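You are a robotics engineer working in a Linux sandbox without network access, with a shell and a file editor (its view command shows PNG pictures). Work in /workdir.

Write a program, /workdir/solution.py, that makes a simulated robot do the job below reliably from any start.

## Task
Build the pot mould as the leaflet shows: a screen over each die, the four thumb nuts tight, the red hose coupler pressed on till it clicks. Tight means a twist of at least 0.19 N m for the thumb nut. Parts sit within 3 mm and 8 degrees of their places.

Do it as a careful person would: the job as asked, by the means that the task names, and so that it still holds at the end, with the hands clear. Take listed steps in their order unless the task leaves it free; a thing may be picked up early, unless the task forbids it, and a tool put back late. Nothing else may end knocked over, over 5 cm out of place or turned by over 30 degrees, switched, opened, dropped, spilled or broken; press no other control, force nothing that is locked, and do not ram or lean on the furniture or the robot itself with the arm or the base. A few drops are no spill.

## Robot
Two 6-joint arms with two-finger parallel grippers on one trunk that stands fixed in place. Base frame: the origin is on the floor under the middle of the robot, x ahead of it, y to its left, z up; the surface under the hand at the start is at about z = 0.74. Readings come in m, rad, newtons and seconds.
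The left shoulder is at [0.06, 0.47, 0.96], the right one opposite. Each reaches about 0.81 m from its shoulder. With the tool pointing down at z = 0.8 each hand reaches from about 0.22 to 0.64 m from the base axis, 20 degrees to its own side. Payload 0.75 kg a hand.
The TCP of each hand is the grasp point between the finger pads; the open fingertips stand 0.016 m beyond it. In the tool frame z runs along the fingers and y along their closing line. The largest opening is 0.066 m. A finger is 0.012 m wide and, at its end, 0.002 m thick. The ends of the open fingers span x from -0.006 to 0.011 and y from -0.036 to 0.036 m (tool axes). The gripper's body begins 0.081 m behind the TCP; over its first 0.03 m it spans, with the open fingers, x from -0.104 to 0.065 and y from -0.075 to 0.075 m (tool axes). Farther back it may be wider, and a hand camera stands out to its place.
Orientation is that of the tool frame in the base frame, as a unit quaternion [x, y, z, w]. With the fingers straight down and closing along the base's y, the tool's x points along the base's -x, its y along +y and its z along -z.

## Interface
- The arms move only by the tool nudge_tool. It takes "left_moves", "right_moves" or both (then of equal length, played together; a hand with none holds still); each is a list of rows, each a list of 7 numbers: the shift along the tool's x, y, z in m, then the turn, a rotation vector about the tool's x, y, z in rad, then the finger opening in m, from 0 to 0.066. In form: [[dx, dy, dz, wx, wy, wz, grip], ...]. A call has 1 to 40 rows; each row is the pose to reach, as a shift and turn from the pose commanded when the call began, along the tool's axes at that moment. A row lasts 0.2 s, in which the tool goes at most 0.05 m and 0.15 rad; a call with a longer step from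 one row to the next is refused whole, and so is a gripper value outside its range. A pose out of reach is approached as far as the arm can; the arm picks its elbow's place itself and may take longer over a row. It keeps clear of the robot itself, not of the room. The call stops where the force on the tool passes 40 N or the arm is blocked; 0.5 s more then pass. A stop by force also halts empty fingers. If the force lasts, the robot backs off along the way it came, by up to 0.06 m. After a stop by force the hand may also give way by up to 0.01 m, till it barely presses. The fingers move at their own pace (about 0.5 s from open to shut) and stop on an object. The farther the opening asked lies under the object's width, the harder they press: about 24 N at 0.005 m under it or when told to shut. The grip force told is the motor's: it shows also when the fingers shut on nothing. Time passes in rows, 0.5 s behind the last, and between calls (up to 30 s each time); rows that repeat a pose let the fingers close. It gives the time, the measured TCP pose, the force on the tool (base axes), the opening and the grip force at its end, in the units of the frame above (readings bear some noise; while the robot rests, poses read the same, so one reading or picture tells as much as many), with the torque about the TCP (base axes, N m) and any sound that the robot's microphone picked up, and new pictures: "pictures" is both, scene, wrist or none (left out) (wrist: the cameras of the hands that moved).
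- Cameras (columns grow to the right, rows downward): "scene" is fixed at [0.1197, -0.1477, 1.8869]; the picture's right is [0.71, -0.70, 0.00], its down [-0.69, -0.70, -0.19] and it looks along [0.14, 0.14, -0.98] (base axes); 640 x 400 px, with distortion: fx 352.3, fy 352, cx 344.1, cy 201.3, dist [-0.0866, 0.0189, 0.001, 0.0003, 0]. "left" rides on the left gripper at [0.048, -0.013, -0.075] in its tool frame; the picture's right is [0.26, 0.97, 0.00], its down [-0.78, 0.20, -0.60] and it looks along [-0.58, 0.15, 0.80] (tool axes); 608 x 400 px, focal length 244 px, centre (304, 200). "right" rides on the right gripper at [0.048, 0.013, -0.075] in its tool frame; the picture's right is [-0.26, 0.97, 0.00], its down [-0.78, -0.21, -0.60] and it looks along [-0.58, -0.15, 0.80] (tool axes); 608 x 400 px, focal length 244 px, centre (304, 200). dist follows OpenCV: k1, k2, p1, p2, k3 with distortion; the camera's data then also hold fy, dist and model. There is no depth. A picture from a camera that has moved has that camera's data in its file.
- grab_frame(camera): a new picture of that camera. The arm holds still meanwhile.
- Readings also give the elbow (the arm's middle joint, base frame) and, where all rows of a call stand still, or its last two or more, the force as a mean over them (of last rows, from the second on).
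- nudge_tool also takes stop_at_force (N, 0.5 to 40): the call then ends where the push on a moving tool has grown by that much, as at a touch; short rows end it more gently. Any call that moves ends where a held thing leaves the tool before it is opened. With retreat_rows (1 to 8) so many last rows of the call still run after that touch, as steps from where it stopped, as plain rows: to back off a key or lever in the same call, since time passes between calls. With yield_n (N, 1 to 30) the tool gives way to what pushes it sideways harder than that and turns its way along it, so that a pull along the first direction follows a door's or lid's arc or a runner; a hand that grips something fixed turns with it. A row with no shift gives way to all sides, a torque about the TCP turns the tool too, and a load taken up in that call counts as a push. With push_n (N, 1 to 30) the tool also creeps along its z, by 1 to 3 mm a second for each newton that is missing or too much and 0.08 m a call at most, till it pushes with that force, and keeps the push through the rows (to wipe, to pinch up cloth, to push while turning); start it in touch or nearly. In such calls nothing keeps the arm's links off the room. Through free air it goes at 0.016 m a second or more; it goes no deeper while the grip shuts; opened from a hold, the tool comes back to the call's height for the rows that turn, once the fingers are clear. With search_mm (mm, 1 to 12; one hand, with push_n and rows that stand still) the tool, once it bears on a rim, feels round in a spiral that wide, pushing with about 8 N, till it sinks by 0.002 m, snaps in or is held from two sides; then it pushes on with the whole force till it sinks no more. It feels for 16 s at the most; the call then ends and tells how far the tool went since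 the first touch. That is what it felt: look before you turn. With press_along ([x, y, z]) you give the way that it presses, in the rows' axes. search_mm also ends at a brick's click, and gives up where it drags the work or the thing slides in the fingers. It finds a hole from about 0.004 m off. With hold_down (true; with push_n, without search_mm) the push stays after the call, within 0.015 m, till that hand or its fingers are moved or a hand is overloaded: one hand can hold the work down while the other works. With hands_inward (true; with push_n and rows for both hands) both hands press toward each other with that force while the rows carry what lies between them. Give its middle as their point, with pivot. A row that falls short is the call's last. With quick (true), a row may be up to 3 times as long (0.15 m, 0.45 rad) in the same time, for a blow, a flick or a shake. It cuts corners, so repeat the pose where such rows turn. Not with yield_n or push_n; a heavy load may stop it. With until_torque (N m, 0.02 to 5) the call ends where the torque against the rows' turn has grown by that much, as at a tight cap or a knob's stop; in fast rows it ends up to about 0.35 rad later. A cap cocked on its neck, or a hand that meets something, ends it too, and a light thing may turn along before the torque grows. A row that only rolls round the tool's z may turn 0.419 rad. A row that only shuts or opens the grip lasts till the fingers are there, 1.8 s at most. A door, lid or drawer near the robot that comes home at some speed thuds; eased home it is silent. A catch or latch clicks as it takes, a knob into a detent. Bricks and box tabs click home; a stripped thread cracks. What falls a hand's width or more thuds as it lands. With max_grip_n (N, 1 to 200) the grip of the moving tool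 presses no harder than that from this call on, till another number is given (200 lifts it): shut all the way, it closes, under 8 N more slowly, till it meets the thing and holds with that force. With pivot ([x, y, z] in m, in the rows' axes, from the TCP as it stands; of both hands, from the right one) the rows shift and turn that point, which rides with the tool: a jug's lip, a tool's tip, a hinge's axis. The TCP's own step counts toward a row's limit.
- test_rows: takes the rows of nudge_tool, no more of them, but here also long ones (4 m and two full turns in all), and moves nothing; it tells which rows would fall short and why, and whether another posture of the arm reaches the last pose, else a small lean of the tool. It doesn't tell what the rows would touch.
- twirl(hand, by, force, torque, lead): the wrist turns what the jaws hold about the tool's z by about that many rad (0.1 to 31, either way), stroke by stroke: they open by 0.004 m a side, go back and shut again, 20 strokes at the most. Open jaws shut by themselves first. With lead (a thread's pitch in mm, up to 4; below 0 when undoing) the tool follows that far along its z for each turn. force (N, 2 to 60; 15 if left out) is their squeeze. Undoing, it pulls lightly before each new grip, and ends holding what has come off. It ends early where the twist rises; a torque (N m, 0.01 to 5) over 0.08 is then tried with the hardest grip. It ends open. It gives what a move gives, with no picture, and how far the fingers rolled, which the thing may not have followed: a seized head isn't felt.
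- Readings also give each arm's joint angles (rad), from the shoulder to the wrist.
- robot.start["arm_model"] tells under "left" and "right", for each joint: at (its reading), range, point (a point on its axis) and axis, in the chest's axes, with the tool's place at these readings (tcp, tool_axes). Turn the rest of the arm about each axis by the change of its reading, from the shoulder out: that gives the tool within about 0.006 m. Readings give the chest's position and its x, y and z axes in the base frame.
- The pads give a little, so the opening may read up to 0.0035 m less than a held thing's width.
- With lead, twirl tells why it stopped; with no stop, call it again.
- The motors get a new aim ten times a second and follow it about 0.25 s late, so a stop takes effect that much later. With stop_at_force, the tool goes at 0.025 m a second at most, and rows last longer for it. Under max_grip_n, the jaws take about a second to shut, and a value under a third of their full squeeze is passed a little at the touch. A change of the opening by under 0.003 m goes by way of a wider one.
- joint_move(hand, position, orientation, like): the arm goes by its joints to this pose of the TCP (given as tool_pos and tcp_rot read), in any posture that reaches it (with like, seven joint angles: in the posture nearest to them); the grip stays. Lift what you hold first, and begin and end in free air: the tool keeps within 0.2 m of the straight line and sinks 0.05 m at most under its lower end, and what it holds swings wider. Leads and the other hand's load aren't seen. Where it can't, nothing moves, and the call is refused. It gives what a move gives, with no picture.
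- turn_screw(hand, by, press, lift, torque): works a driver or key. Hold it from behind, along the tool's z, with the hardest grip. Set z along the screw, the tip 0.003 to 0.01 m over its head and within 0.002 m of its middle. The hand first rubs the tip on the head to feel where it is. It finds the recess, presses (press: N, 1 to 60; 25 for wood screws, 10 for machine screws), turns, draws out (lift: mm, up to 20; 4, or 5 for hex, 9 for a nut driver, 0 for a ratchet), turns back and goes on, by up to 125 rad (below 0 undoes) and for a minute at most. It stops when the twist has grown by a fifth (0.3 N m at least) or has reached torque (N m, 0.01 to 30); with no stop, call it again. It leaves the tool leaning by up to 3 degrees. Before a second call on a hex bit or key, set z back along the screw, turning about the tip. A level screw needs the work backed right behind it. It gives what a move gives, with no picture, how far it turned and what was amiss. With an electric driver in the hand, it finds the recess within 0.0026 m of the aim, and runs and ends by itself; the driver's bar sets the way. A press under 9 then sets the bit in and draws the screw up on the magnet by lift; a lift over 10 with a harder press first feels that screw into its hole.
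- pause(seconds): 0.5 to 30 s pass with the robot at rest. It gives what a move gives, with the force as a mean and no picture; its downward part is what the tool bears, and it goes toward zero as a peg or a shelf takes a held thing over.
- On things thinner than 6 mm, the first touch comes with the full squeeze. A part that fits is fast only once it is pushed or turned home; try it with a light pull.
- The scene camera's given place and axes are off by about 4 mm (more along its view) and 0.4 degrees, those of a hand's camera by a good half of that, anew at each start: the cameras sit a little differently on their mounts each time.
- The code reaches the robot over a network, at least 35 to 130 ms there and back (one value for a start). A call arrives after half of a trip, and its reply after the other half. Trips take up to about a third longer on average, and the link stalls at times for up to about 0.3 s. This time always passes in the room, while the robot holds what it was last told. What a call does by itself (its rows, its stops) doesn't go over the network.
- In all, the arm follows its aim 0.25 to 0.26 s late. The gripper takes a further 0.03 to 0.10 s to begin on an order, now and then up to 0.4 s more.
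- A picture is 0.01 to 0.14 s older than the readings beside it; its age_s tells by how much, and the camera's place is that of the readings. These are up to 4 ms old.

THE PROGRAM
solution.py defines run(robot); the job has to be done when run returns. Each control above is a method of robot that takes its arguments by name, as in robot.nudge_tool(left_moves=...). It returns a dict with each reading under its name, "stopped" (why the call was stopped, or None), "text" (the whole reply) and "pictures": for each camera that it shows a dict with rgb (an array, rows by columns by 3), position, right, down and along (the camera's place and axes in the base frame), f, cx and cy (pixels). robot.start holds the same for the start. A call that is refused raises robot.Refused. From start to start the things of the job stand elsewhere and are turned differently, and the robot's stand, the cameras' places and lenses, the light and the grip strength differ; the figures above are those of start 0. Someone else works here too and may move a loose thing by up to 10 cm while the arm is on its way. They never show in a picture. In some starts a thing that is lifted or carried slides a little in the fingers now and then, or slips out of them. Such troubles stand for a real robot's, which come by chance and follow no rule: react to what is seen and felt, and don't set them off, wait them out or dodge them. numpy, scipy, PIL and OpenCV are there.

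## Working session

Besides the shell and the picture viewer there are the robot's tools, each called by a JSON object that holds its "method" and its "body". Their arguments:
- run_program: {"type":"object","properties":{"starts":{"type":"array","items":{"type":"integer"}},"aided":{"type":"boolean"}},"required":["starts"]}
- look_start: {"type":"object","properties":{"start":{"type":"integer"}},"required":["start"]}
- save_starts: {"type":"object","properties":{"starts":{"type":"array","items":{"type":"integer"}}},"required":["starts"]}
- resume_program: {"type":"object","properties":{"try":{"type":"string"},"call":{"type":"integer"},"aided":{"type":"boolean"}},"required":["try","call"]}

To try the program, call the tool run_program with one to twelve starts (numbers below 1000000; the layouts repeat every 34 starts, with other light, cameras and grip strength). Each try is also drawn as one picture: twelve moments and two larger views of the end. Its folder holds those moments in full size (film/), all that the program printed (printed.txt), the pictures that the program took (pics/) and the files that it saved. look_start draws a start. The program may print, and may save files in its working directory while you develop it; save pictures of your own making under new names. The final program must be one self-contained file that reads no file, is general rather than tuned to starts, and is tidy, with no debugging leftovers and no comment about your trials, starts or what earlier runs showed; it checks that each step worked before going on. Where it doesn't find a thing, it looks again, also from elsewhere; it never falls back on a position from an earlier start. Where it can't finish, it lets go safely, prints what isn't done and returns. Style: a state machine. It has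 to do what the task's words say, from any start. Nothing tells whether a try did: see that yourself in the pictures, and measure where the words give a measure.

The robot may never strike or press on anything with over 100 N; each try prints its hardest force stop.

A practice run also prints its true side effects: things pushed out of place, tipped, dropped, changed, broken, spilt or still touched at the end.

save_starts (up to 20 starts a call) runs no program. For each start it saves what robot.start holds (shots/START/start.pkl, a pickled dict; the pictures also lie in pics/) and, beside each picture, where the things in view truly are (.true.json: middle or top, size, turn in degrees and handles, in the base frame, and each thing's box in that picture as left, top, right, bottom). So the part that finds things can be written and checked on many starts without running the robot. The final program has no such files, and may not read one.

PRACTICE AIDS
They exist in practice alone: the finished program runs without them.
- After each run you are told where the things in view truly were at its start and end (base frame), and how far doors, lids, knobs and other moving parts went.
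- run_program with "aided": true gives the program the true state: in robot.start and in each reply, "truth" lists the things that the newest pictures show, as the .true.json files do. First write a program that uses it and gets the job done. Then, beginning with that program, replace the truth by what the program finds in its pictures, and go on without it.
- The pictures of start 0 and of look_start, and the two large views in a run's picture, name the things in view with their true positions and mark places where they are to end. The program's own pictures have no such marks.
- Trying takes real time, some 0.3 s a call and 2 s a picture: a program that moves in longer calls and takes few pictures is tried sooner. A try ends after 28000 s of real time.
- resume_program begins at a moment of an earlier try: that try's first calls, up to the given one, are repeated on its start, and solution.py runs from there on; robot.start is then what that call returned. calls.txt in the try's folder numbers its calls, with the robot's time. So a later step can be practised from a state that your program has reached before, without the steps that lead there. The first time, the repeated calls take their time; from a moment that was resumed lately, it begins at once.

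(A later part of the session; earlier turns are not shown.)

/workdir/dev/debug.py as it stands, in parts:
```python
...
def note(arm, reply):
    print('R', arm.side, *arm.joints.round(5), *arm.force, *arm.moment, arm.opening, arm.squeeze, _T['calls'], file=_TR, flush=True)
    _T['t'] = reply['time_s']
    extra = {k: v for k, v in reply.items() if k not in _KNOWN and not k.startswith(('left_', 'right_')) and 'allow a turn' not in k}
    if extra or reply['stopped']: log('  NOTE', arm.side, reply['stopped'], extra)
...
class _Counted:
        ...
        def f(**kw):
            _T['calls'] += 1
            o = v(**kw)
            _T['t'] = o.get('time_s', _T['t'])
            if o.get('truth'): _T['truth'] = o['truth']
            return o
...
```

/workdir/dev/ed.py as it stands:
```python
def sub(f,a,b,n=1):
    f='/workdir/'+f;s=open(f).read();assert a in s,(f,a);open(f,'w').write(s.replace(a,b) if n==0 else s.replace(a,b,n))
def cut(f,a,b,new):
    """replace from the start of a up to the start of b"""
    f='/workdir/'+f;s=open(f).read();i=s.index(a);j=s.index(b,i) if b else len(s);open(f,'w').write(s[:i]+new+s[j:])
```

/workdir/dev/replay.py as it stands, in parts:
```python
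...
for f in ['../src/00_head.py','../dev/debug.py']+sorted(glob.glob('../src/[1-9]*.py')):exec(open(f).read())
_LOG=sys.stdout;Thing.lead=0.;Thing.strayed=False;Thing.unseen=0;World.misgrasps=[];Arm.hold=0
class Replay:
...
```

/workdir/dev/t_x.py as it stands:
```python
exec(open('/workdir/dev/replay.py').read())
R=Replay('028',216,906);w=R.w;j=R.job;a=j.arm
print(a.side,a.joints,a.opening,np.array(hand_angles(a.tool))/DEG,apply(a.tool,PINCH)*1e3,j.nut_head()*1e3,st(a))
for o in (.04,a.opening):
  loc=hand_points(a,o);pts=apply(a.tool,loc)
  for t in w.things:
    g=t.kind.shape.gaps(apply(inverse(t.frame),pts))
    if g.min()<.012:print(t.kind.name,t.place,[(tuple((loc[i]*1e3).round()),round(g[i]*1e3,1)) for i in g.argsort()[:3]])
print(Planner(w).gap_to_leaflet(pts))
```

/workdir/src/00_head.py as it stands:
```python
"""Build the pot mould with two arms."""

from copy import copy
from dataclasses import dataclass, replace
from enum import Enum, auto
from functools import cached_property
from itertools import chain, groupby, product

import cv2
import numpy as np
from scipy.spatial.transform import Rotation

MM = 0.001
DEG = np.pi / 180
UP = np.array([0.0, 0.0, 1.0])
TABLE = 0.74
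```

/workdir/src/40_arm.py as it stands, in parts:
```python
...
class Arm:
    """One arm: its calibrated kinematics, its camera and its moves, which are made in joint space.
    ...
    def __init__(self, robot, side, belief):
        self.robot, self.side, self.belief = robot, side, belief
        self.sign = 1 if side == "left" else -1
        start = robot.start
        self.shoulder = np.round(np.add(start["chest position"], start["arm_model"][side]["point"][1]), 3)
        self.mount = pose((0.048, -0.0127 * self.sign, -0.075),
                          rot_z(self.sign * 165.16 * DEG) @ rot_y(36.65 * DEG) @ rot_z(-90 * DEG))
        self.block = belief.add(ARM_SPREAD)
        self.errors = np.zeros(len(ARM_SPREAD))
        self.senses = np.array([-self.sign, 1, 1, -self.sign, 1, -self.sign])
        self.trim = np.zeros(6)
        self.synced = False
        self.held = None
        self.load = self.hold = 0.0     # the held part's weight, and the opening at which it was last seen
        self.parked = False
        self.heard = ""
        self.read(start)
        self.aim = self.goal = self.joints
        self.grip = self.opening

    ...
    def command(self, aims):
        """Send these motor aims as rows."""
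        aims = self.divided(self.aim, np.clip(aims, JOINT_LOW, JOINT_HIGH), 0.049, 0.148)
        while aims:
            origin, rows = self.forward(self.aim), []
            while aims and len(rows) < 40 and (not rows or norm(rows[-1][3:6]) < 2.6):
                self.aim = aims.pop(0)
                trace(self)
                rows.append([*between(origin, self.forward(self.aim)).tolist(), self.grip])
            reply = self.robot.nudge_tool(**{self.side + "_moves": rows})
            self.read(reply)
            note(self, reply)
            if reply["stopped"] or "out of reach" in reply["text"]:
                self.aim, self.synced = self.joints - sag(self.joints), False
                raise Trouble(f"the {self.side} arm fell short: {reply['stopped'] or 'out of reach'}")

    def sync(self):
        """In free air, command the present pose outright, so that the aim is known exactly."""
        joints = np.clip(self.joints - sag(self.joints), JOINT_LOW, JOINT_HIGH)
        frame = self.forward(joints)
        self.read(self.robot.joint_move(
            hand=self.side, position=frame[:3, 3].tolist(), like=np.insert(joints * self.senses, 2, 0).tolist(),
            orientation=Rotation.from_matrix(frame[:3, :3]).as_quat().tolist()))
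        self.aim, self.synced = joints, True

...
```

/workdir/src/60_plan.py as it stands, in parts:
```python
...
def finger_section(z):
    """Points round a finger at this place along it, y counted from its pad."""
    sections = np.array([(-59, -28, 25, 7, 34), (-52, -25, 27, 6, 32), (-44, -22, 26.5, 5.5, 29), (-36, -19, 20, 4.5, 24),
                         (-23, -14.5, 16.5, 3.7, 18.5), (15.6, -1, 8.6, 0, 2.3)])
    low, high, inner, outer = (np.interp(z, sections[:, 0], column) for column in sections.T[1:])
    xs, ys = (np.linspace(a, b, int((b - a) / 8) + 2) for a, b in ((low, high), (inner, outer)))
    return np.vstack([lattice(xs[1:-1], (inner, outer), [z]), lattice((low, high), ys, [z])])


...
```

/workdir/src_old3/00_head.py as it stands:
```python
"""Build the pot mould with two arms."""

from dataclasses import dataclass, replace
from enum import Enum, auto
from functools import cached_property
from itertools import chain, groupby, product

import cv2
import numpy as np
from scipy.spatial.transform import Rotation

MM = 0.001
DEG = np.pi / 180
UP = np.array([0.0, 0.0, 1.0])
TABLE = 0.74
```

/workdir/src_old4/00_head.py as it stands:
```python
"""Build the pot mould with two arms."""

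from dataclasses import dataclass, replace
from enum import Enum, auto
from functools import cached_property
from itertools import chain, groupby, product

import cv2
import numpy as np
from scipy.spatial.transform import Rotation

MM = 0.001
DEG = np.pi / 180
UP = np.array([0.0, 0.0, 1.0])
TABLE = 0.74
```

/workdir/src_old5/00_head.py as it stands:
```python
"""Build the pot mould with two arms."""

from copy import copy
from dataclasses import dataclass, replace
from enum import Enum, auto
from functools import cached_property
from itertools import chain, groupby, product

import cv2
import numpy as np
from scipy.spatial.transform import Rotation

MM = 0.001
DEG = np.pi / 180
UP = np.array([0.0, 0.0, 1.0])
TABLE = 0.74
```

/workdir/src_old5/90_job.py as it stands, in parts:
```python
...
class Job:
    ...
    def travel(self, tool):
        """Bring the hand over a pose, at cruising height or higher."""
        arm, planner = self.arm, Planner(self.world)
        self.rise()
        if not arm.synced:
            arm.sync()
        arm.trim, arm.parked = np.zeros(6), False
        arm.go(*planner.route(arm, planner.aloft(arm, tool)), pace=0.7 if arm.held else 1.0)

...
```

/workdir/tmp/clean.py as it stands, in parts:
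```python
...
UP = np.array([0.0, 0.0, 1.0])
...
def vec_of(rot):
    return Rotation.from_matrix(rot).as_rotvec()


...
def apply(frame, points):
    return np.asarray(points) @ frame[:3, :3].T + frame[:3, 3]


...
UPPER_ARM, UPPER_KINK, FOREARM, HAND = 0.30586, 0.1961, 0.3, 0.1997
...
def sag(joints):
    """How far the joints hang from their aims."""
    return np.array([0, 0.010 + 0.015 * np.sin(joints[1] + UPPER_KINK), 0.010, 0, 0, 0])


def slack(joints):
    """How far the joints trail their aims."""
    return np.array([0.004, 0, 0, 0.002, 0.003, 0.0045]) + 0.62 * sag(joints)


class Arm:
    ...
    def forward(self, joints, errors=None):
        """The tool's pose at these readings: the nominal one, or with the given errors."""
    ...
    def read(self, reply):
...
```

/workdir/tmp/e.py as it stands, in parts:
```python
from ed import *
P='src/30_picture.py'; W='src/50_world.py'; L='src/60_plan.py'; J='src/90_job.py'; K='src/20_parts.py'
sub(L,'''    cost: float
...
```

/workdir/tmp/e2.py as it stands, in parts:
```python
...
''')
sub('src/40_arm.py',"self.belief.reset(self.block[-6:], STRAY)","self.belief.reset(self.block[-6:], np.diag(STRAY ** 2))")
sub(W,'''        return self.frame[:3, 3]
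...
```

```bash
cd /workdir && awk '$1=="A"{a=$0} $1=="R" && $NF>=880 && $NF<=907{print a; print}' runs/028_start216/trace.txt; cat >> dev/t_x.py <<'E'
print('goal',a.goal.round(4).tolist(),'trim',a.trim.round(4).tolist(),'sag',sag(a.goal).round(4).tolist(),slack(a.goal).round(4).tolist())
E
python3 dev/t_x.py | tail -1
```

```text
A left -0.56571 1.08307 0.55234 -0.31655 1.46833 1.48382
R left -0.56879 1.13091 0.5062 -0.30693 1.51135 1.466 -9.6 7.6 2.8 0.01 -0.15 0.04 0.0264 22.3 880
A left -0.56571 1.08307 0.55234 -0.31655 1.46833 1.48382
R left -0.56785 1.12733 0.51303 -0.30925 1.50981 1.468 1.1 -1.5 1.0 0.01 0.02 -0.03 0.0403 0.0 881
A left -0.56561 1.05219 0.56533 -0.31722 1.46232 1.48401
R left -0.56766 1.12731 0.518 -0.30919 1.48879 1.477 0.8 -1.1 -0.8 0.01 -0.05 0.03 0.0403 0.1 884
A left -0.78377 1.07037 0.57732 0.31601 1.45129 -1.49326
R left -0.77192 1.10714 0.55318 0.30869 1.46813 -1.477 -3.4 4.6 0.0 -0.03 0.02 -0.02 0.0403 0.1 885
A left -0.78035 1.04007 0.58972 0.31538 1.44853 -1.48515
R left -0.77274 1.10821 0.54614 0.31106 1.47805 -1.475 -1.2 1.2 -1.0 -0.01 -0.01 0.01 0.0403 0.1 886
A left -0.77844 1.04007 0.58972 0.31252 1.44529 -1.48984
R left -0.77279 1.10707 0.54798 0.31206 1.47292 -1.475 1.2 -1.1 -1.3 0.02 0.0 0.01 0.0403 0.1 887
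A left -0.77844 1.04007 0.58972 0.31252 1.44529 -1.48984
R left -0.77098 1.10509 0.55285 0.30901 1.48474 -1.477 -4.0 3.7 0.0 0.1 0.07 -0.03 0.0266 21.8 888
A left -0.56506 1.08301 0.55382 -0.31859 1.46705 1.48404
R left -0.56576 1.12056 0.52338 -0.31232 1.50246 1.471 -10.2 7.5 3.9 0.12 0.11 0.04 0.0266 21.5 889
A left -0.56506 1.08301 0.55382 -0.31859 1.46705 1.48404
R left -0.56527 1.11832 0.52843 -0.31417 1.5007 1.471 0.1 -0.2 1.1 0.06 -0.01 0.01 0.0396 0.1 890
A left -0.5651 1.05299 0.56596 -0.31894 1.46067 1.483
R left -0.56557 1.11875 0.52719 -0.31218 1.48745 1.475 1.8 -1.9 -0.1 0.02 0.01 0.01 0.0396 0.0 893
A left -0.78314 1.07131 0.57766 0.31474 1.45045 -1.495
R left -0.77271 1.10077 0.5672 0.30909 1.45742 -1.478 -3.6 3.5 0.1 -0.02 0.01 -0.02 0.0396 0.0 894
A left -0.778 1.05485 0.59006 0.31395 1.45045 -1.48765
R left -0.7725 1.10157 0.56538 0.30909 1.46414 -1.48 -1.2 0.8 0.2 -0.03 0.02 -0.03 0.0396 0.2 895
A left -0.77824 1.04886 0.59006 0.31454 1.45211 -1.48437
R left -0.77279 1.10446 0.54445 0.30914 1.48163 -1.48 -2.1 2.4 -1.0 -0.06 -0.03 0.02 0.0396 0.0 896
A left -0.77824 1.04886 0.59006 0.31454 1.45211 -1.48437
R left -0.77175 1.10154 0.5523 0.3117 1.48903 -1.48 -3.9 2.4 4.9 0.03 0.09 0.07 0.0266 21.8 897
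A left -0.5646 1.08381 0.55444 -0.31764 1.46539 1.48668
R left -0.56596 1.10318 0.55195 -0.3123 1.48483 1.475 -8.8 7.6 6.9 0.15 0.16 0.08 0.0266 22.5 898
A left -0.5646 1.08381 0.55444 -0.31764 1.46539 1.48668
R left -0.56564 1.10161 0.55523 -0.31415 1.48491 1.478 0.8 -0.2 0.1 0.04 0.0 0.01 0.0395 0.0 899
A left -0.56463 1.0837 0.55461 -0.31744 1.46092 1.48719
R left -0.56568 1.14057 0.4901 -0.31217 1.50273 1.475 -3.4 3.0 -0.3 -0.03 -0.03 0.03 0.0395 0.0 902
A left -0.7826 1.07228 0.57747 0.31539 1.44896 -1.49125
R left -0.77165 1.11216 0.54617 0.30677 1.47011 -1.471 -3.6 3.9 0.2 -0.04 0.04 -0.02 0.0395 0.1 903
A left -0.77948 1.04197 0.58987 0.31539 1.44296 -1.49125
R left -0.77278 1.10254 0.56355 0.31213 1.45571 -1.48 4.1 -2.7 -0.7 0.0 0.0 0.03 0.0395 0.0 904
A left -0.77689 1.04978 0.58987 0.3102 1.45408 -1.48037
R left -0.77273 1.10082 0.55194 0.3091 1.48204 -1.477 -2.9 2.6 -0.3 -0.01 -0.01 0.02 0.0395 0.2 905
A left -0.77689 1.04978 0.58987 0.3102 1.45408 -1.48037
R left -0.77481 1.09076 0.56189 0.30708 1.46802 -1.477 1.6 -1.8 1.0 -0.01 0.05 0.01 0.0002 17.5 906
goal [-0.7721, 1.1016, 0.5737, 0.3098, 1.466, -1.4762] trim [0.0058, 0.0196, -0.02, -0.0028, 0.02, 0.0082] sag [0.0, 0.0244, 0.01, 0.0, 0.0, 0.0] [0.004, 0.0152, 0.0062, 0.002, 0.003, 0.0045]
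```

```bash
cd /workdir && cat > dev/t_drift.py <<'E'
exec(open('/workdir/dev/replay.py').read())
for spec in sys.argv[1:]:
    run,start=spec.split(':')
    R=Replay(run,start,100);A={a.side:a for a in R.w.arms}
    ev=[(int(l.split()[0]),'SYNC') for l in open(R.d+'calls.txt') if 'joint_move' in l]+[(int(l[1:].split()[0]),'STOP '+l.split()[3]) for l in open(R.d+'log.txt') if 'NOTE' in l and 'stopped' in l]
    print('==',spec,sorted(ev))
    aim={};D={'left':[],'right':[]}
    for l in open(R.d+'trace.txt'):
        p=l.split()
        if p[0]=='A':aim[p[1]]=np.array(p[2:8],float)
        else:
            q=np.array(p[2:8],float);a=A[p[1]];f,g=a.forward(aim[p[1]]+sag(q)),a.forward(q)
            D[p[1]].append(np.r_[int(p[-1]),(apply(g,-HAND*UP)-apply(f,-HAND*UP))*1e3,vec_of(g[:3,:3]@f[:3,:3].T)*1e3])
    for s in D:
        d=np.array(D[s]);print(s,*['%d:%s'%(c[0,0],np.median(c[:,1:],0).round(0).astype(int)) for c in np.array_split(d,len(d)//60)])
E
python3 dev/t_drift.py 028:216 028:214 028:212 028:220 028:221
```

```text
== 028:216 [(1, 'SYNC'), (3, 'SYNC'), (420, 'STOP right'), (423, 'SYNC')]
left 2:[ 0  0  4 -5 -2  0] 125:[ 0  0  4 -1 -4 -1] 253:[ 2  0  1  2 -2 -1] 765:[4 0 1 8 6 2] 843:[ 4  0 -1  9  8  1] 1053:[3 0 1 2 2 2] 1129:[ 4  0  2  0 -1  3] 1209:[ 4  0 -2  6  7  4] 1430:[ 5  0 -6  3  8  3]
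right 4:[-1  1  3  0 -1  2] 352:[ 1  0  5 -2 -4  1] 458:[ 1  0  4  0 -4  0] 572:[ 1  0  4  3 -4 -1] 670:[ 0  1  4 -2 -5  0] 957:[-1 -1  6  2 -7 -1] 1038:[-1  0  5  2 -6 -1] 1306:[-1  0  4  0 -5  0] 1505:[-1  0  4 -3 -4  4]
== 028:214 [(1, 'SYNC'), (3, 'SYNC')]
left 2:[0 0 2 0 1 0] 125:[ 0  1  4 -4 -3  1] 220:[ 0  0  2 -2  0 -2] 534:[ 0  1 -1  3  0 -1] 627:[-1  0  5 -6 -4 -2] 958:[-1  1  4 -2 -3 -1] 1049:[-1  0  4 -7 -6 -3] 1256:[ 0  0  4 -1 -3 -1] 1435:[ 0 -2 -4  1  6 -1]
right 4:[ 0  0  4 -1 -1  1] 355:[-1 -1  5 -1 -4  3] 470:[ 0  0  4  0 -2  3] 674:[ 0  0  5 -1 -5  3] 763:[ 0 -1  6  0 -2 -2] 846:[-1 -2  6  4 -5 -1] 1103:[-1 -2  6  3 -7  0] 1298:[-1 -1  5  0 -5  3] 1391:[-1 -1 -3 -3  1  5]
== 028:212 [(1, 'SYNC'), (3, 'SYNC'), (99, 'STOP left'), (102, 'SYNC'), (261, 'STOP left'), (264, 'SYNC'), (315, 'STOP left'), (318, 'SYNC')]
left 2:[ 0 -1  3 -2 -4 -1] 179:[ 0  0  4 -5 -3  0] 317:[ 1  0  0  1  0 -2] 688:[-1 -1  3  2  1 -2] 859:[-1 -3  6 -3 -3 -3] 948:[-1  0  5 -3 -2 -1] 1037:[-1  1  6 -5 -3  0] 1367:[-1  0 -1  1  4  0]
right 4:[ 0 -1  3  2  0  2] 403:[-1  0  2 11 12  7] 492:[ 0  0  0 11  9  6] 583:[-1  1  2 13  6  7] 713:[-1  0  1  8  7  6] 1112:[-1 -1  3 13  2  0] 1191:[-1  0  3 13  3  6] 1277:[-2  0  3 11  4  8] 1427:[-1  1 -5  6 12  9]
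== 028:220 [(1, 'SYNC'), (3, 'SYNC'), (417, 'STOP right'), (420, 'SYNC')]
left 2:[ 0 -1  5  1 -6 -3] 169:[ 0  0  4 -1 -4 -2] 261:[ 0 -1  4 -2  3 -4] 553:[-2 -2  0  6  0 -9] 851:[-2 -3  5 -5  2 -9] 935:[-3 -3  6 -4  0 -8] 1027:[-2 -2  5 -8 -4 -9] 1237:[ -3  -3   5  -7   1 -10] 1389:[-2 -2  2 -4  4 -7]
right 4:[ 0  0  4 -3 -1  0] 351:[ 0  0  4  0 -5  3] 486:[-1  2  3  0  0  3] 699:[ 1  0  6 -1 -3 -1] 785:[-1  0  5 -1 -2  0] 1060:[-1  1  6  3 -5  2] 1140:[-1  0  5  0 -4  4] 1358:[-1  1  5  1 -1  3]
== 028:221 [(1, 'SYNC'), (3, 'SYNC'), (306, 'STOP left'), (309, 'SYNC')]
left 2:[ 0  0  4  0 -1 -2] 139:[-1 -1  3  1 -5 -2] 244:[ 0  0  5 -2 -7 -1] 349:[ 0 -1  3 -1 -3  0] 558:[ 0 -1  4  3  0 -2] 737:[ 0 -1  5 -2 -7 -4] 1163:[ 0 -1  5 -2 -4 -3] 1253:[-1  0  5 -4 -5 -2] 1412:[ 0 -1  0  0  0 -2]
right 4:[ 0  1  1 -2 -1  1] 496:[ 0  1  1 -3 -3  4] 662:[ 1  0 -3 -9 -1  0] 822:[ 0  0  3 -3 -6 -2] 903:[-1  1  3 -2 -6  0] 992:[-2  1  4  0 -9  3] 1067:[-1  1  3 -2 -4  4] 1391:[-1  2 -1 -5  0  1]
```

```bash
cd /workdir && PYTHONPATH=dev python3 - <<'E'
from ed import *
sub('src/90_job.py','''        if not arm.synced:
''','''        if arm.parked or not arm.synced:
''')
sub('src/40_arm.py','''        """In free air, command the present pose outright, so that the aim is known exactly."""''','''        """In free air, command the present pose outright. A stop of either arm leaves both aims unknown."""''')
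E
grep -n "0.513, -0.086" runs/028_start214/log.txt | grep "  nut" | sed -n '6,16p' | cut -c1-60; n=$(grep -n "0.513, -0.086" runs/028_start214/log.txt | grep "  nut" | sed -n '7p' | cut -d: -f1); sed -n "$n,+16p" runs/028_start214/log.txt | cut -c1-150;  c=$(sed -n "${n}p" runs/028_start214/log.txt | sed 's/\[\([0-9]*\).*/\1/'); awk -v c=$c '$1=="A"{a=$0} $1=="R" && $NF>=c && $NF<=c+16{print a; print}' runs/028_start214/trace.txt
```

```text
996:[1105 1555s]   nut [-0.6   0.11  4.36] 0.79 [('thumb nut
1000:[1115 1572s]   nut [-0.61  0.17  3.74] 0.82 [('thumb nu
1005:[1126 1591s]   nut [-0.6   0.2   3.11] 0.82 [('thumb nu
1010:[1137 1609s]   nut [-0.62  0.21  2.62] 0.83 [('thumb nu
1015:[1148 1627s]   nut [-0.66  0.23  2.03] 0.80 [('thumb nu
1020:[1159 1645s]   nut [-0.72  0.25  1.5 ] 0.77 [('thumb nu
1025:[1170 1664s]   nut [-0.71  0.29  0.91] 0.80 [('thumb nu
1163:[1369 2002s]   nut [-0.28 -0.06  0.05] 0.76 [('thumb nu
1174:[1384 2023s]   nut [-0.45 -0.01 -0.35] 0.80 [('thumb nu
1184:[1399 2049s]   nut [-0.51 -0.03 -0.63] 0.80 [('thumb nu
1260:[1498 2211s]   nut [-0.2  -0.09 -0.91] 0.78 [('thumb nu
[1115 1572s]   nut [-0.61  0.17  3.74] 0.82 [('thumb nut', [0.513, -0.086, 0.802], -174.0, 0, [0.788, 0.816])]
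[1119 1581s]   settle [-0.18 -1.47 -1.92]
[1120 1581s]   settle [-1.1  -1.83 -3.42]
[1123 1589s]   stroke 26 18.0 [-0.81  0.23 -3.58] F [-2. -3. -3.] M [ 0.22 -0.19  0.08] open 26.5 sq 21
[1126 1591s]   look v1126_r merit 0.72 shake 0.3mm 0.11deg
[1126 1591s]   nut [-0.6   0.2   3.11] 0.82 [('thumb nut', [0.513, -0.086, 0.801], 11.0, 0, [0.787, 0.815])]
[1130 1599s]   settle [-1.41 -1.14 -1.36]
[1131 1600s]   settle [-3.15 -1.9  -2.78]
[1134 1607s]   stroke 26 18.0 [-0.17 -0.66 -3.65] F [-1. -2.  0.] M [ 0.21 -0.05  0.08] open 26.9 sq 21
[1137 1609s]   look v1137_r merit 0.75 shake 0.1mm 0.11deg
[1137 1609s]   nut [-0.62  0.21  2.62] 0.83 [('thumb nut', [0.513, -0.086, 0.8], -164.0, 0, [0.786, 0.814])]
[1141 1617s]   settle [-2.95 -1.32 -3.55]
[1142 1618s]   settle [-2.47 -1.78 -2.65]
[1145 1625s]   stroke 26 18.0 [-0.23 -0.33 -3.41] F [-2. -2.  1.] M [0.1  0.06 0.03] open 26.8 sq 21
[1148 1627s]   look v1148_r merit 0.71 shake 0.2mm 0.08deg
[1148 1627s]   nut [-0.66  0.23  2.03] 0.80 [('thumb nut', [0.513, -0.086, 0.8], 21.0, 0, [0.786, 0.814])]
[1152 1635s]   settle [-2.25 -1.85 -4.68]
A right 0.84676 1.03407 0.62866 -0.38424 1.41329 1.65302
R right 0.84472 1.06597 0.64901 -0.38009 1.40304 1.662 3.2 4.1 -0.7 0.0 0.05 -0.05 0.0401 0.1 1116
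A right 0.62884 0.96257 0.81588 0.25575 1.23528 -1.37842
R right 0.63326 0.96124 0.85187 0.25081 1.22723 -1.372 -3.4 -1.2 0.0 0.0 0.02 -0.05 0.0401 0.1 1117
A right 0.63136 1.11481 0.51432 0.24534 1.49067 -1.68391
R right 0.63059 1.09807 0.58509 0.24118 1.45908 -1.682 -4.8 -3.6 0.3 0.04 0.01 0.0 0.0401 0.0 1118
A right 0.63222 1.11481 0.51432 0.24934 1.49067 -1.68371
R right 0.63017 1.11 0.56211 0.24305 1.47115 -1.686 -2.2 -1.5 -0.5 -0.02 0.01 -0.03 0.0401 0.1 1119
A right 0.63384 1.11614 0.51432 0.24873 1.49355 -1.67386
R right 0.63017 1.11594 0.55573 0.24397 1.47834 -1.686 -3.2 -2.9 0.3 0.01 -0.02 0.01 0.0401 0.0 1120
A right 0.63384 1.11614 0.51432 0.24873 1.49355 -1.67386
R right 0.6304 1.11822 0.55174 0.24618 1.47018 -1.682 4.7 2.2 1.8 -0.04 0.02 0.05 0.0265 20.6 1121
A right 0.84274 0.93389 0.87511 -0.38264 1.17964 1.34749
R right 0.83696 0.936 0.91146 -0.3752 1.16201 1.34 -1.4 -2.5 -2.4 0.25 0.0 0.1 0.0265 21.3 1122
A right 0.84687 1.06451 0.61758 -0.37984 1.4141 1.66455
R right 0.84474 1.0682 0.65129 -0.37903 1.39824 1.66 -1.7 -2.6 -2.8 0.22 -0.19 0.08 0.0265 20.6 1123
A right 0.84687 1.06451 0.61758 -0.37984 1.4141 1.66455
R right 0.84467 1.07121 0.64581 -0.37717 1.40327 1.663 0.3 0.2 0.5 0.02 -0.01 0.01 0.0395 0.1 1124
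A right 0.84849 1.03408 0.6304 -0.38428 1.40703 1.65478
R right 0.84473 1.06093 0.65811 -0.37907 1.39619 1.663 3.6 4.5 -0.8 0.04 0.08 -0.04 0.0395 0.0 1127
A right 0.63011 0.96298 0.81629 0.257 1.23731 -1.37821
R right 0.63529 0.96201 0.85502 0.25009 1.22502 -1.372 -3.0 -2.5 0.3 -0.01 -0.03 -0.03 0.0395 0.0 1128
A right 0.63268 1.11552 0.51409 0.24612 1.49314 -1.68336
R right 0.63197 1.1051 0.57214 0.24098 1.46812 -1.679 -4.1 -2.8 0.5 -0.01 0.02 -0.04 0.0395 0.1 1129
A right 0.63029 1.11552 0.51409 0.25012 1.49314 -1.68336
R right 0.63177 1.10729 0.56739 0.24289 1.47131 -1.684 -4.3 -2.4 -0.4 -0.05 -0.04 -0.08 0.0395 0.0 1130
A right 0.63055 1.11871 0.51409 0.25022 1.49608 -1.68287
R right 0.63194 1.11135 0.56468 0.24403 1.48001 -1.686 -4.3 -2.8 -0.1 0.0 -0.06 0.0 0.0395 0.2 1131
```

```bash
cd /workdir && PYTHONPATH=dev python3 - <<'E'
from ed import *
sub('src/90_job.py','''        if arm.parked or not arm.synced:
            arm.sync()
        arm.trim, arm.parked = np.zeros(6), False
''','''        stale = arm.parked or arm.drift > 1
        arm.trim, arm.parked = np.zeros(6), False
        if stale:
            arm.sync()
''')
sub('src/40_arm.py','''        self.synced = False
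''','''        self.drift = np.inf             # how far the aim may be from the robot's own, in mm
''')
sub('src/40_arm.py','''            self.read(reply)
            note(self, reply)
''','''            self.read(reply)
            self.drift += 0.02
            note(self, reply)
''')
sub('src/40_arm.py','self.aim, self.synced = self.joints - sag(self.joints), False','self.aim, self.drift = self.joints - sag(self.joints), np.inf')
sub('src/40_arm.py','''        frame = self.forward(joints)
        self.read(self.robot.joint_move(''','''        frame, self.drift = self.forward(joints), 0.0
        self.read(self.robot.joint_move(''')
sub('src/40_arm.py','self.aim, self.synced = joints, True','self.aim = joints')
sub('dev/replay.py','Arm.hold=0','Arm.hold=Arm.drift=0')
cut('src/60_plan.py','    sections = np.array([(-59','    low, high, inner','''    sections = np.array([(-59, -28, 25, 7, 34), (-52, -25, 27, 6, 32), (-44, -22, 26.5, 5.5, 29),
                         (-36, -19, 20, 4.5, 24), (-23, -14.5, 16.5, 3.7, 18.5), (15.6, -1, 8.6, 0, 2.3)])
''')
E
grep -n synced src/*; cat dev/exp10.py; for d in runs/02[0-8]_start*; do grep -h -i "refus\|joint_move" $d/printed.txt; done | sort | uniq -c | head; for s in 203 214 216 220; do grep -B3 -A1 "RELEASE" runs/028_start$s/log.txt | grep twist | awk '{printf "%s ",$4}'; echo; done
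```

```text
def run(robot):
    robot=_Counted(robot);j=restore(robot,'/workdir/runs/020_start20/job0240.pkl');w=j.world
    for t in w.things:t.misgrasps=[]
    t=min(w.loose(),key=lambda t:norm(t.place-(.7,.1,.74)));a=w.arms[0]
    G=lambda:t.frame@pose(rot=rot_z(-yaw_of(t.frame)+wrap(yaw_of(t.frame),np.pi/2)))@hand_pose(np.r_[DEEP*rot_z(SKEW*DEG)[:2,0],H]*MM,SKEW*DEG,TILT*DEG)
    j.hover(a,G(),.05);w.look(a,t);a.settle(shifted(G(),z=.025),2*MM);w.look(a,t)
    a.settle(shifted(G(),z=.012),1*MM);a.slide(G(),.15);a.learn(.5);a.settle(G(),.7*MM);w.look(a,t)
    print(a.solve(G()).round(3).tolist(),a.joints.round(3).tolist(),a.aim.round(3).tolist(),between(G(),a.tool)*1e3,st(a))
    if FORCE:robot.nudge_tool(left_moves=[[0,0,0,0,0,0,a.grip]],max_grip_n=FORCE)
    a.set_grip(0);print(st(a));w.look(a);print(truth(t.place,.08))
    if a.opening>.01:
        robot.nudge_tool(left_moves=[[0,0,0,0,0,0,a.grip]],max_grip_n=200);a.set_grip(0);print(st(a));w.look(a)
        a.slide(shifted(a.tool,z=.03),.3);print(st(a));w.look(a);print(truth(t.place,.08))
DEEP,SKEW,H,TILT,FORCE=9,-45,25,49,0
0.14 0.22 0.26 0.18 0.24 0.39 0.46 0.15 0.25 0.33 0.38 0.35 0.57 0.46 0.48 0.48 0.48 0.50 
0.20 0.18 0.21 0.16 0.28 0.22 0.18 0.17 0.25 0.22 0.23 0.31 0.19 0.27 0.28 0.17 0.35 0.24 0.11 0.19 0.32 
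0.24 0.15 0.28 0.23 0.27 0.15 0.26 0.16 0.25 0.23 0.26 0.25 0.13 0.19 0.27 0.06 0.19 0.23 0.31 0.30 
0.19 0.22 0.42 0.16 0.25 0.30 0.17 0.37 0.33 0.20 0.23 0.29 0.25 0.16 0.35 0.27 0.51 0.21 0.31 0.24 0.39 
```

```bash
cd /workdir && ls && cat dev/build.sh && wc -l src/*
```

```text
dev
pics
runs
shots
solution.py
src
src_old2
src_old3
src_old4
src_old5
start0
tmp
#!/bin/bash
# build.sh [experiment.py]: development build
cd /workdir
cat src/00_head.py dev/debug.py src/[1-9]*.py "$@" > solution.py
(cd tmp; python3 -c "exec(open('../solution.py').read())")
    18 src/00_head.py
   185 src/10_geom.py
   147 src/20_parts.py
   324 src/30_picture.py
   243 src/40_arm.py
   482 src/50_world.py
   377 src/60_plan.py
   617 src/90_job.py
  2393 total
```

```bash
cd /workdir && cat src/00_head.py src/40_arm.py
```

```text
"""Build the pot mould with two arms."""

from copy import copy
from dataclasses import dataclass, replace
from enum import Enum, auto
from functools import cached_property
from itertools import chain, groupby, product

import cv2
import numpy as np
from scipy.spatial.transform import Rotation

MM = 0.001
DEG = np.pi / 180
UP = np.array([0.0, 0.0, 1.0])
TABLE = 0.74


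# ---------------------------------------------------------------------------------------------
# Arms
# ---------------------------------------------------------------------------------------------

UPPER_ARM, UPPER_KINK, FOREARM, HAND = 0.30586, 0.1961, 0.3, 0.1997
JOINT_LOW = np.array([-3.0, -1.8, 0.36, -3.0, 0.1, -3.03])
JOINT_HIGH = np.array([3.0, 1.215, 3.0, 3.0, 2.18, 3.03])
STIFFNESS = np.array([240.0, 240, 240, 80, 80, 80])     # N m per rad
WIDE = 0.066
DOWN = np.diag([-1.0, 1.0, -1.0])
PINCH = np.array([3.7, 0, 14.5]) * MM       # where the fingertips meet a part, in the tool frame

# How far an arm may differ from its readings: shoulder place and tilt, joint zeros, link lengths,
# sag of the three lifting joints, the hand's seat on the wrist, and a stray that is new in each posture.
STRAY = np.array([0.5 * MM] * 3 + [0.15 * DEG] * 3)
ARM_SPREAD = np.r_[[5 * MM] * 3, [0.003] * 2, 0.012, 0.012, 0.02, 0.04, 0.04, 0.06, [1.5 * MM] * 2,
                   [0.008] * 3, [1.5 * MM] * 3, [0.005] * 2, STRAY]


class Trouble(Exception):
    """A step did not work out."""


def hand_pose(place, yaw, tilt):
    """The tool with its fingertips at a place, leaning by `tilt` from straight down toward `yaw`."""
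    return pose(place, rot_z(yaw) @ rot_y(-tilt) @ DOWN) @ pose(-PINCH)


def hand_angles(frame):
    yaw = np.arctan2(-frame[0, 1], frame[1, 1])
    return yaw, np.arctan2(-frame[2, 0], -frame[2, 2])


def sag(joints):
    """How far the joints hang from their aims."""
    return np.array([0, 0.010 + 0.015 * np.sin(joints[1] + UPPER_KINK), 0.010, 0, 0, 0])


def slack(joints):
    """How far the joints trail their aims."""
    return np.array([0.004, 0, 0, 0.002, 0.003, 0.0045]) + 0.62 * sag(joints)


class Arm:
    """One arm: its calibrated kinematics, its camera and its moves, which are made in joint space.

    `joints` are the angles as read, `aim` the commanded ones. Poses are true ones unless they are
    called nominal.
    """

    def __init__(self, robot, side, belief):
        self.robot, self.side, self.belief = robot, side, belief
        self.sign = 1 if side == "left" else -1
        start = robot.start
        self.shoulder = np.round(np.add(start["chest position"], start["arm_model"][side]["point"][1]), 3)
        self.mount = pose((0.048, -0.0127 * self.sign, -0.075),
                          rot_z(self.sign * 165.16 * DEG) @ rot_y(36.65 * DEG) @ rot_z(-90 * DEG))
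        self.block = belief.add(ARM_SPREAD)
        self.errors = np.zeros(len(ARM_SPREAD))
        self.senses = np.array([-self.sign, 1, 1, -self.sign, 1, -self.sign])
        self.trim = np.zeros(6)
        self.drift = np.inf             # how far the aim may be from the robot's own, in mm
        self.held = None
        self.load = self.hold = 0.0     # the held part's weight, and the opening at which it was last seen
        self.parked = False
        self.heard = ""
        self.read(start)
        self.aim = self.goal = self.joints
        self.grip = self.opening

    # Kinematics

    def forward(self, joints, errors=None):
        """The tool's pose at these readings: the nominal one, or with the given errors."""
        e = np.zeros(len(ARM_SPREAD)) if errors is None else errors
        q = joints + e[5:11]
        q[[1, 2, 4]] += e[13:16] * np.sin([q[1] + UPPER_KINK, q[1] + q[2], q[1] + q[2] + q[4]])
        turn = rot_of((e[3], e[4], 0)) @ rot_z(q[0])
        elbow = self.shoulder + e[:3] + turn @ rot_y(q[1] + UPPER_KINK)[:, 2] * (UPPER_ARM + e[11])
        turn = turn @ rot_y(q[1] + q[2])
        wrist = pose(elbow + turn[:, 2] * (FOREARM + e[12]), turn @ rot_z(q[3]) @ rot_y(q[4]) @ rot_z(q[5]))
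        return nudged(wrist, np.r_[e[16:19] + HAND * UP, e[19:21], 0] + e[21:])

    def nominal_joints(self, frame):
        """Joint angles for a nominal pose; beyond reach the elbow's bend goes on below zero."""
        wrist = frame[:3, 3] - HAND * frame[:3, 2] - self.shoulder
        cosine = (wrist @ wrist - UPPER_ARM ** 2 - FOREARM ** 2) / (2 * UPPER_ARM * FOREARM)
        bend = np.arccos(np.clip(cosine, -1, 1))
        heading = np.arctan2(wrist[1], wrist[0])
        lift = (np.arctan2(np.hypot(*wrist[:2]), wrist[2])
                - np.arctan2(FOREARM * np.sin(bend), UPPER_ARM + FOREARM * np.cos(bend)))
        m = (rot_z(heading) @ rot_y(lift + bend)).T @ frame[:3, :3]
        return np.array([heading, lift - UPPER_KINK, bend + UPPER_KINK - max(cosine - 1, 0),
                         np.arctan2(m[1, 2], m[0, 2]), np.arccos(np.clip(m[2, 2], -1, 1)),
                         np.arctan2(m[2, 1], -m[2, 0])])

    def solve(self, frame):
        """The readings at which the tool truly has this pose."""
        joints = self.nominal_joints(frame)
        for _ in range(3):
            slip = inverse(self.forward(joints, self.errors)) @ self.forward(joints)
            joints = self.nominal_joints(frame @ slip)
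        return joints

    def jacobian(self, joints):
        """The TCP's velocity and spin (base frame) for each joint's turn."""
        here = self.forward(joints)
        steps = [between(here, self.forward(joints + 1e-5 * unit)) / 1e-5 for unit in np.eye(6)]
        return np.kron(np.eye(2), here[:3, :3]) @ np.array(steps).T

    @property
    def tool(self):
        return self.forward(self.joints, self.errors)

    def camera_frame(self, errors):
        return self.forward(self.joints, errors) @ self.mount

    def heading(self, place):
        return np.arctan2(place[1] - self.shoulder[1], place[0] - self.shoulder[0])

    # Readings

    def read(self, reply):
        joints = np.delete(reply[self.side + "_joint angles"], 2) * self.senses
        miss = reply[self.side + "_tool_pos"] - self.forward(joints)[:3, 3]
        rates = self.jacobian(joints)[:3]
        self.joints = joints + rates.T @ np.linalg.solve(rates @ rates.T + 0.1 * np.eye(3), miss)
        self.opening = min(reply[self.side + "_width"], WIDE)
        trace(self, reply=reply)
        self.force = np.array(reply[self.side + "_force"])
        self.moment = np.array(reply[self.side + "_moment"])
        self.heard += str(reply.get("heard", ""))

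    def wait(self):
        self.read(self.robot.pause(seconds=0.5))

    def picture(self):
        """A new picture of the hand's camera with the fingers masked."""
        self.wait()
        picture = Picture(self.robot.grab_frame(camera=self.side)["pictures"][self.side])
        self.errors[-6:] = 0
        self.belief.reset(self.block[-6:], np.diag(STRAY ** 2))
        picture.frame = self.camera_frame(self.errors)
        for piece in FINGER_PIECES:
            for points in both_fingers(piece, self.opening):
                picture.cover(picture.blind, apply(inverse(self.mount), points), rim=4)
        return picture

    def fit_mount(self):
        """Find the camera's place on the hand from the outline of the fingertips. True if it fits."""
        picture = Picture(self.robot.grab_frame(camera=self.side)["pictures"][self.side])
        lines = np.vstack(both_fingers(FINGER_OUTLINE, self.opening))
        contour = Contour.of_lines(picture, lines, inverse(self.mount))
        prior = np.diag(np.array([3 * MM] * 3 + [0.002] * 3) ** -2)
        fits = []
        for offset in level_grid(2 * MM, 2 * MM):
            relative = inverse(self.mount) @ pose(offset)
            for reach in (8, 8, 6, 6, 4, 4, 3, 2, 2):
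                matrix, vector = contour.equations(relative, reach)
                so_far = between(inverse(self.mount), relative)
                relative = nudged(relative, np.linalg.solve(matrix + prior, vector - prior @ so_far))
            fits.append((contour.quality(relative), relative))
        quality, relative = max(fits, key=lambda fit: fit[0])
        log("mount", self.side, "%.2f" % quality, between(self.mount, inverse(relative)) * 1e3)
        if quality > 0.75:
            self.mount = inverse(relative)
        return quality > 0.75

    # Moves

    def divided(self, start, stops, shift, turn):
        """Joint angles that lead from the start through the stops in steps of at most this size."""
        rows = [start]
        for stop in stops:
            frames = [self.forward(joints) for joints in np.linspace(rows[-1], stop, 4)]
            steps = [between(a, b) for a, b in zip(frames, frames[1:])]
            need = 3 * max(max(norm(step[:3]) / shift, norm(step[3:]) / turn) for step in steps)
            rows += list(np.linspace(rows[-1], stop, int(need) + 2)[1:])
        return rows[1:]

    def command(self, aims):
        """Send these motor aims as rows."""
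        aims = self.divided(self.aim, np.clip(aims, JOINT_LOW, JOINT_HIGH), 0.049, 0.148)
        while aims:
            origin, rows = self.forward(self.aim), []
            while aims and len(rows) < 40 and (not rows or norm(rows[-1][3:6]) < 2.6):
                self.aim = aims.pop(0)
                trace(self)
                rows.append([*between(origin, self.forward(self.aim)).tolist(), self.grip])
            reply = self.robot.nudge_tool(**{self.side + "_moves": rows})
            self.read(reply)
            self.drift += 0.02
            note(self, reply)
            if reply["stopped"] or "out of reach" in reply["text"]:
                self.aim, self.drift = self.joints - sag(self.joints), np.inf
                raise Trouble(f"the {self.side} arm fell short: {reply['stopped'] or 'out of reach'}")

    def sync(self):
        """In free air, command the present pose outright. A stop of either arm leaves both aims unknown."""
        joints = np.clip(self.joints - sag(self.joints), JOINT_LOW, JOINT_HIGH)
        frame, self.drift = self.forward(joints), 0.0
        self.read(self.robot.joint_move(
            hand=self.side, position=frame[:3, 3].tolist(), like=np.insert(joints * self.senses, 2, 0).tolist(),
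            orientation=Rotation.from_matrix(frame[:3, :3]).as_quat().tolist()))
        self.aim = joints

    def follow(self, goals, pace=1.0, press=0.0):
        """Lead the joints through these readings, allowing for sag, slack and load; press down in N."""
        goals = np.array(self.divided(self.joints, goals, 0.045 * pace, 0.135 * max(pace, 0.5)))
        ways = np.clip(np.diff(goals, axis=0, prepend=[self.joints]) / 0.002, -1, 1)
        self.command([goal - sag(goal) + way * slack(goal) - self.trim
                      + self.jacobian(goal)[2] * (self.load - press) / STIFFNESS for goal, way in zip(goals, ways)])
        self.goal = goals[-1]

    def go(self, *frames, pace=1.0, press=0.0):
        self.follow([self.solve(frame) for frame in frames], pace, press)

    def slide(self, frame, pace):
        """Go to a pose along a straight line."""
        step = between(self.tool, frame)
        shares = np.linspace(0, 1, int(max(norm(step[:3]) / 0.02, norm(step[3:]) / 0.12)) + 2)[1:]
        self.go(*[nudged(self.tool, share * step) for share in shares], pace=pace)

    def learn(self, gain):
        """In free air, trim the aim by part of what the joints fell short."""
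        self.trim = np.clip(self.trim + gain * (self.joints - self.goal), -0.02, 0.02)

    def miss(self, frame):
        return apply(self.tool, PINCH) - apply(frame, PINCH)

    def settle(self, frame, tolerance, tries=4):
        for _ in range(tries):
            self.slide(frame, 0.3)
            self.learn(0.5)
            log("  settle", self.miss(frame) * 1e3)
            if norm(self.miss(frame) * (1, 1, 0.5)) < tolerance:
                break

        self.grip = float(np.clip(opening, 0, WIDE))
        self.command([self.aim])
```

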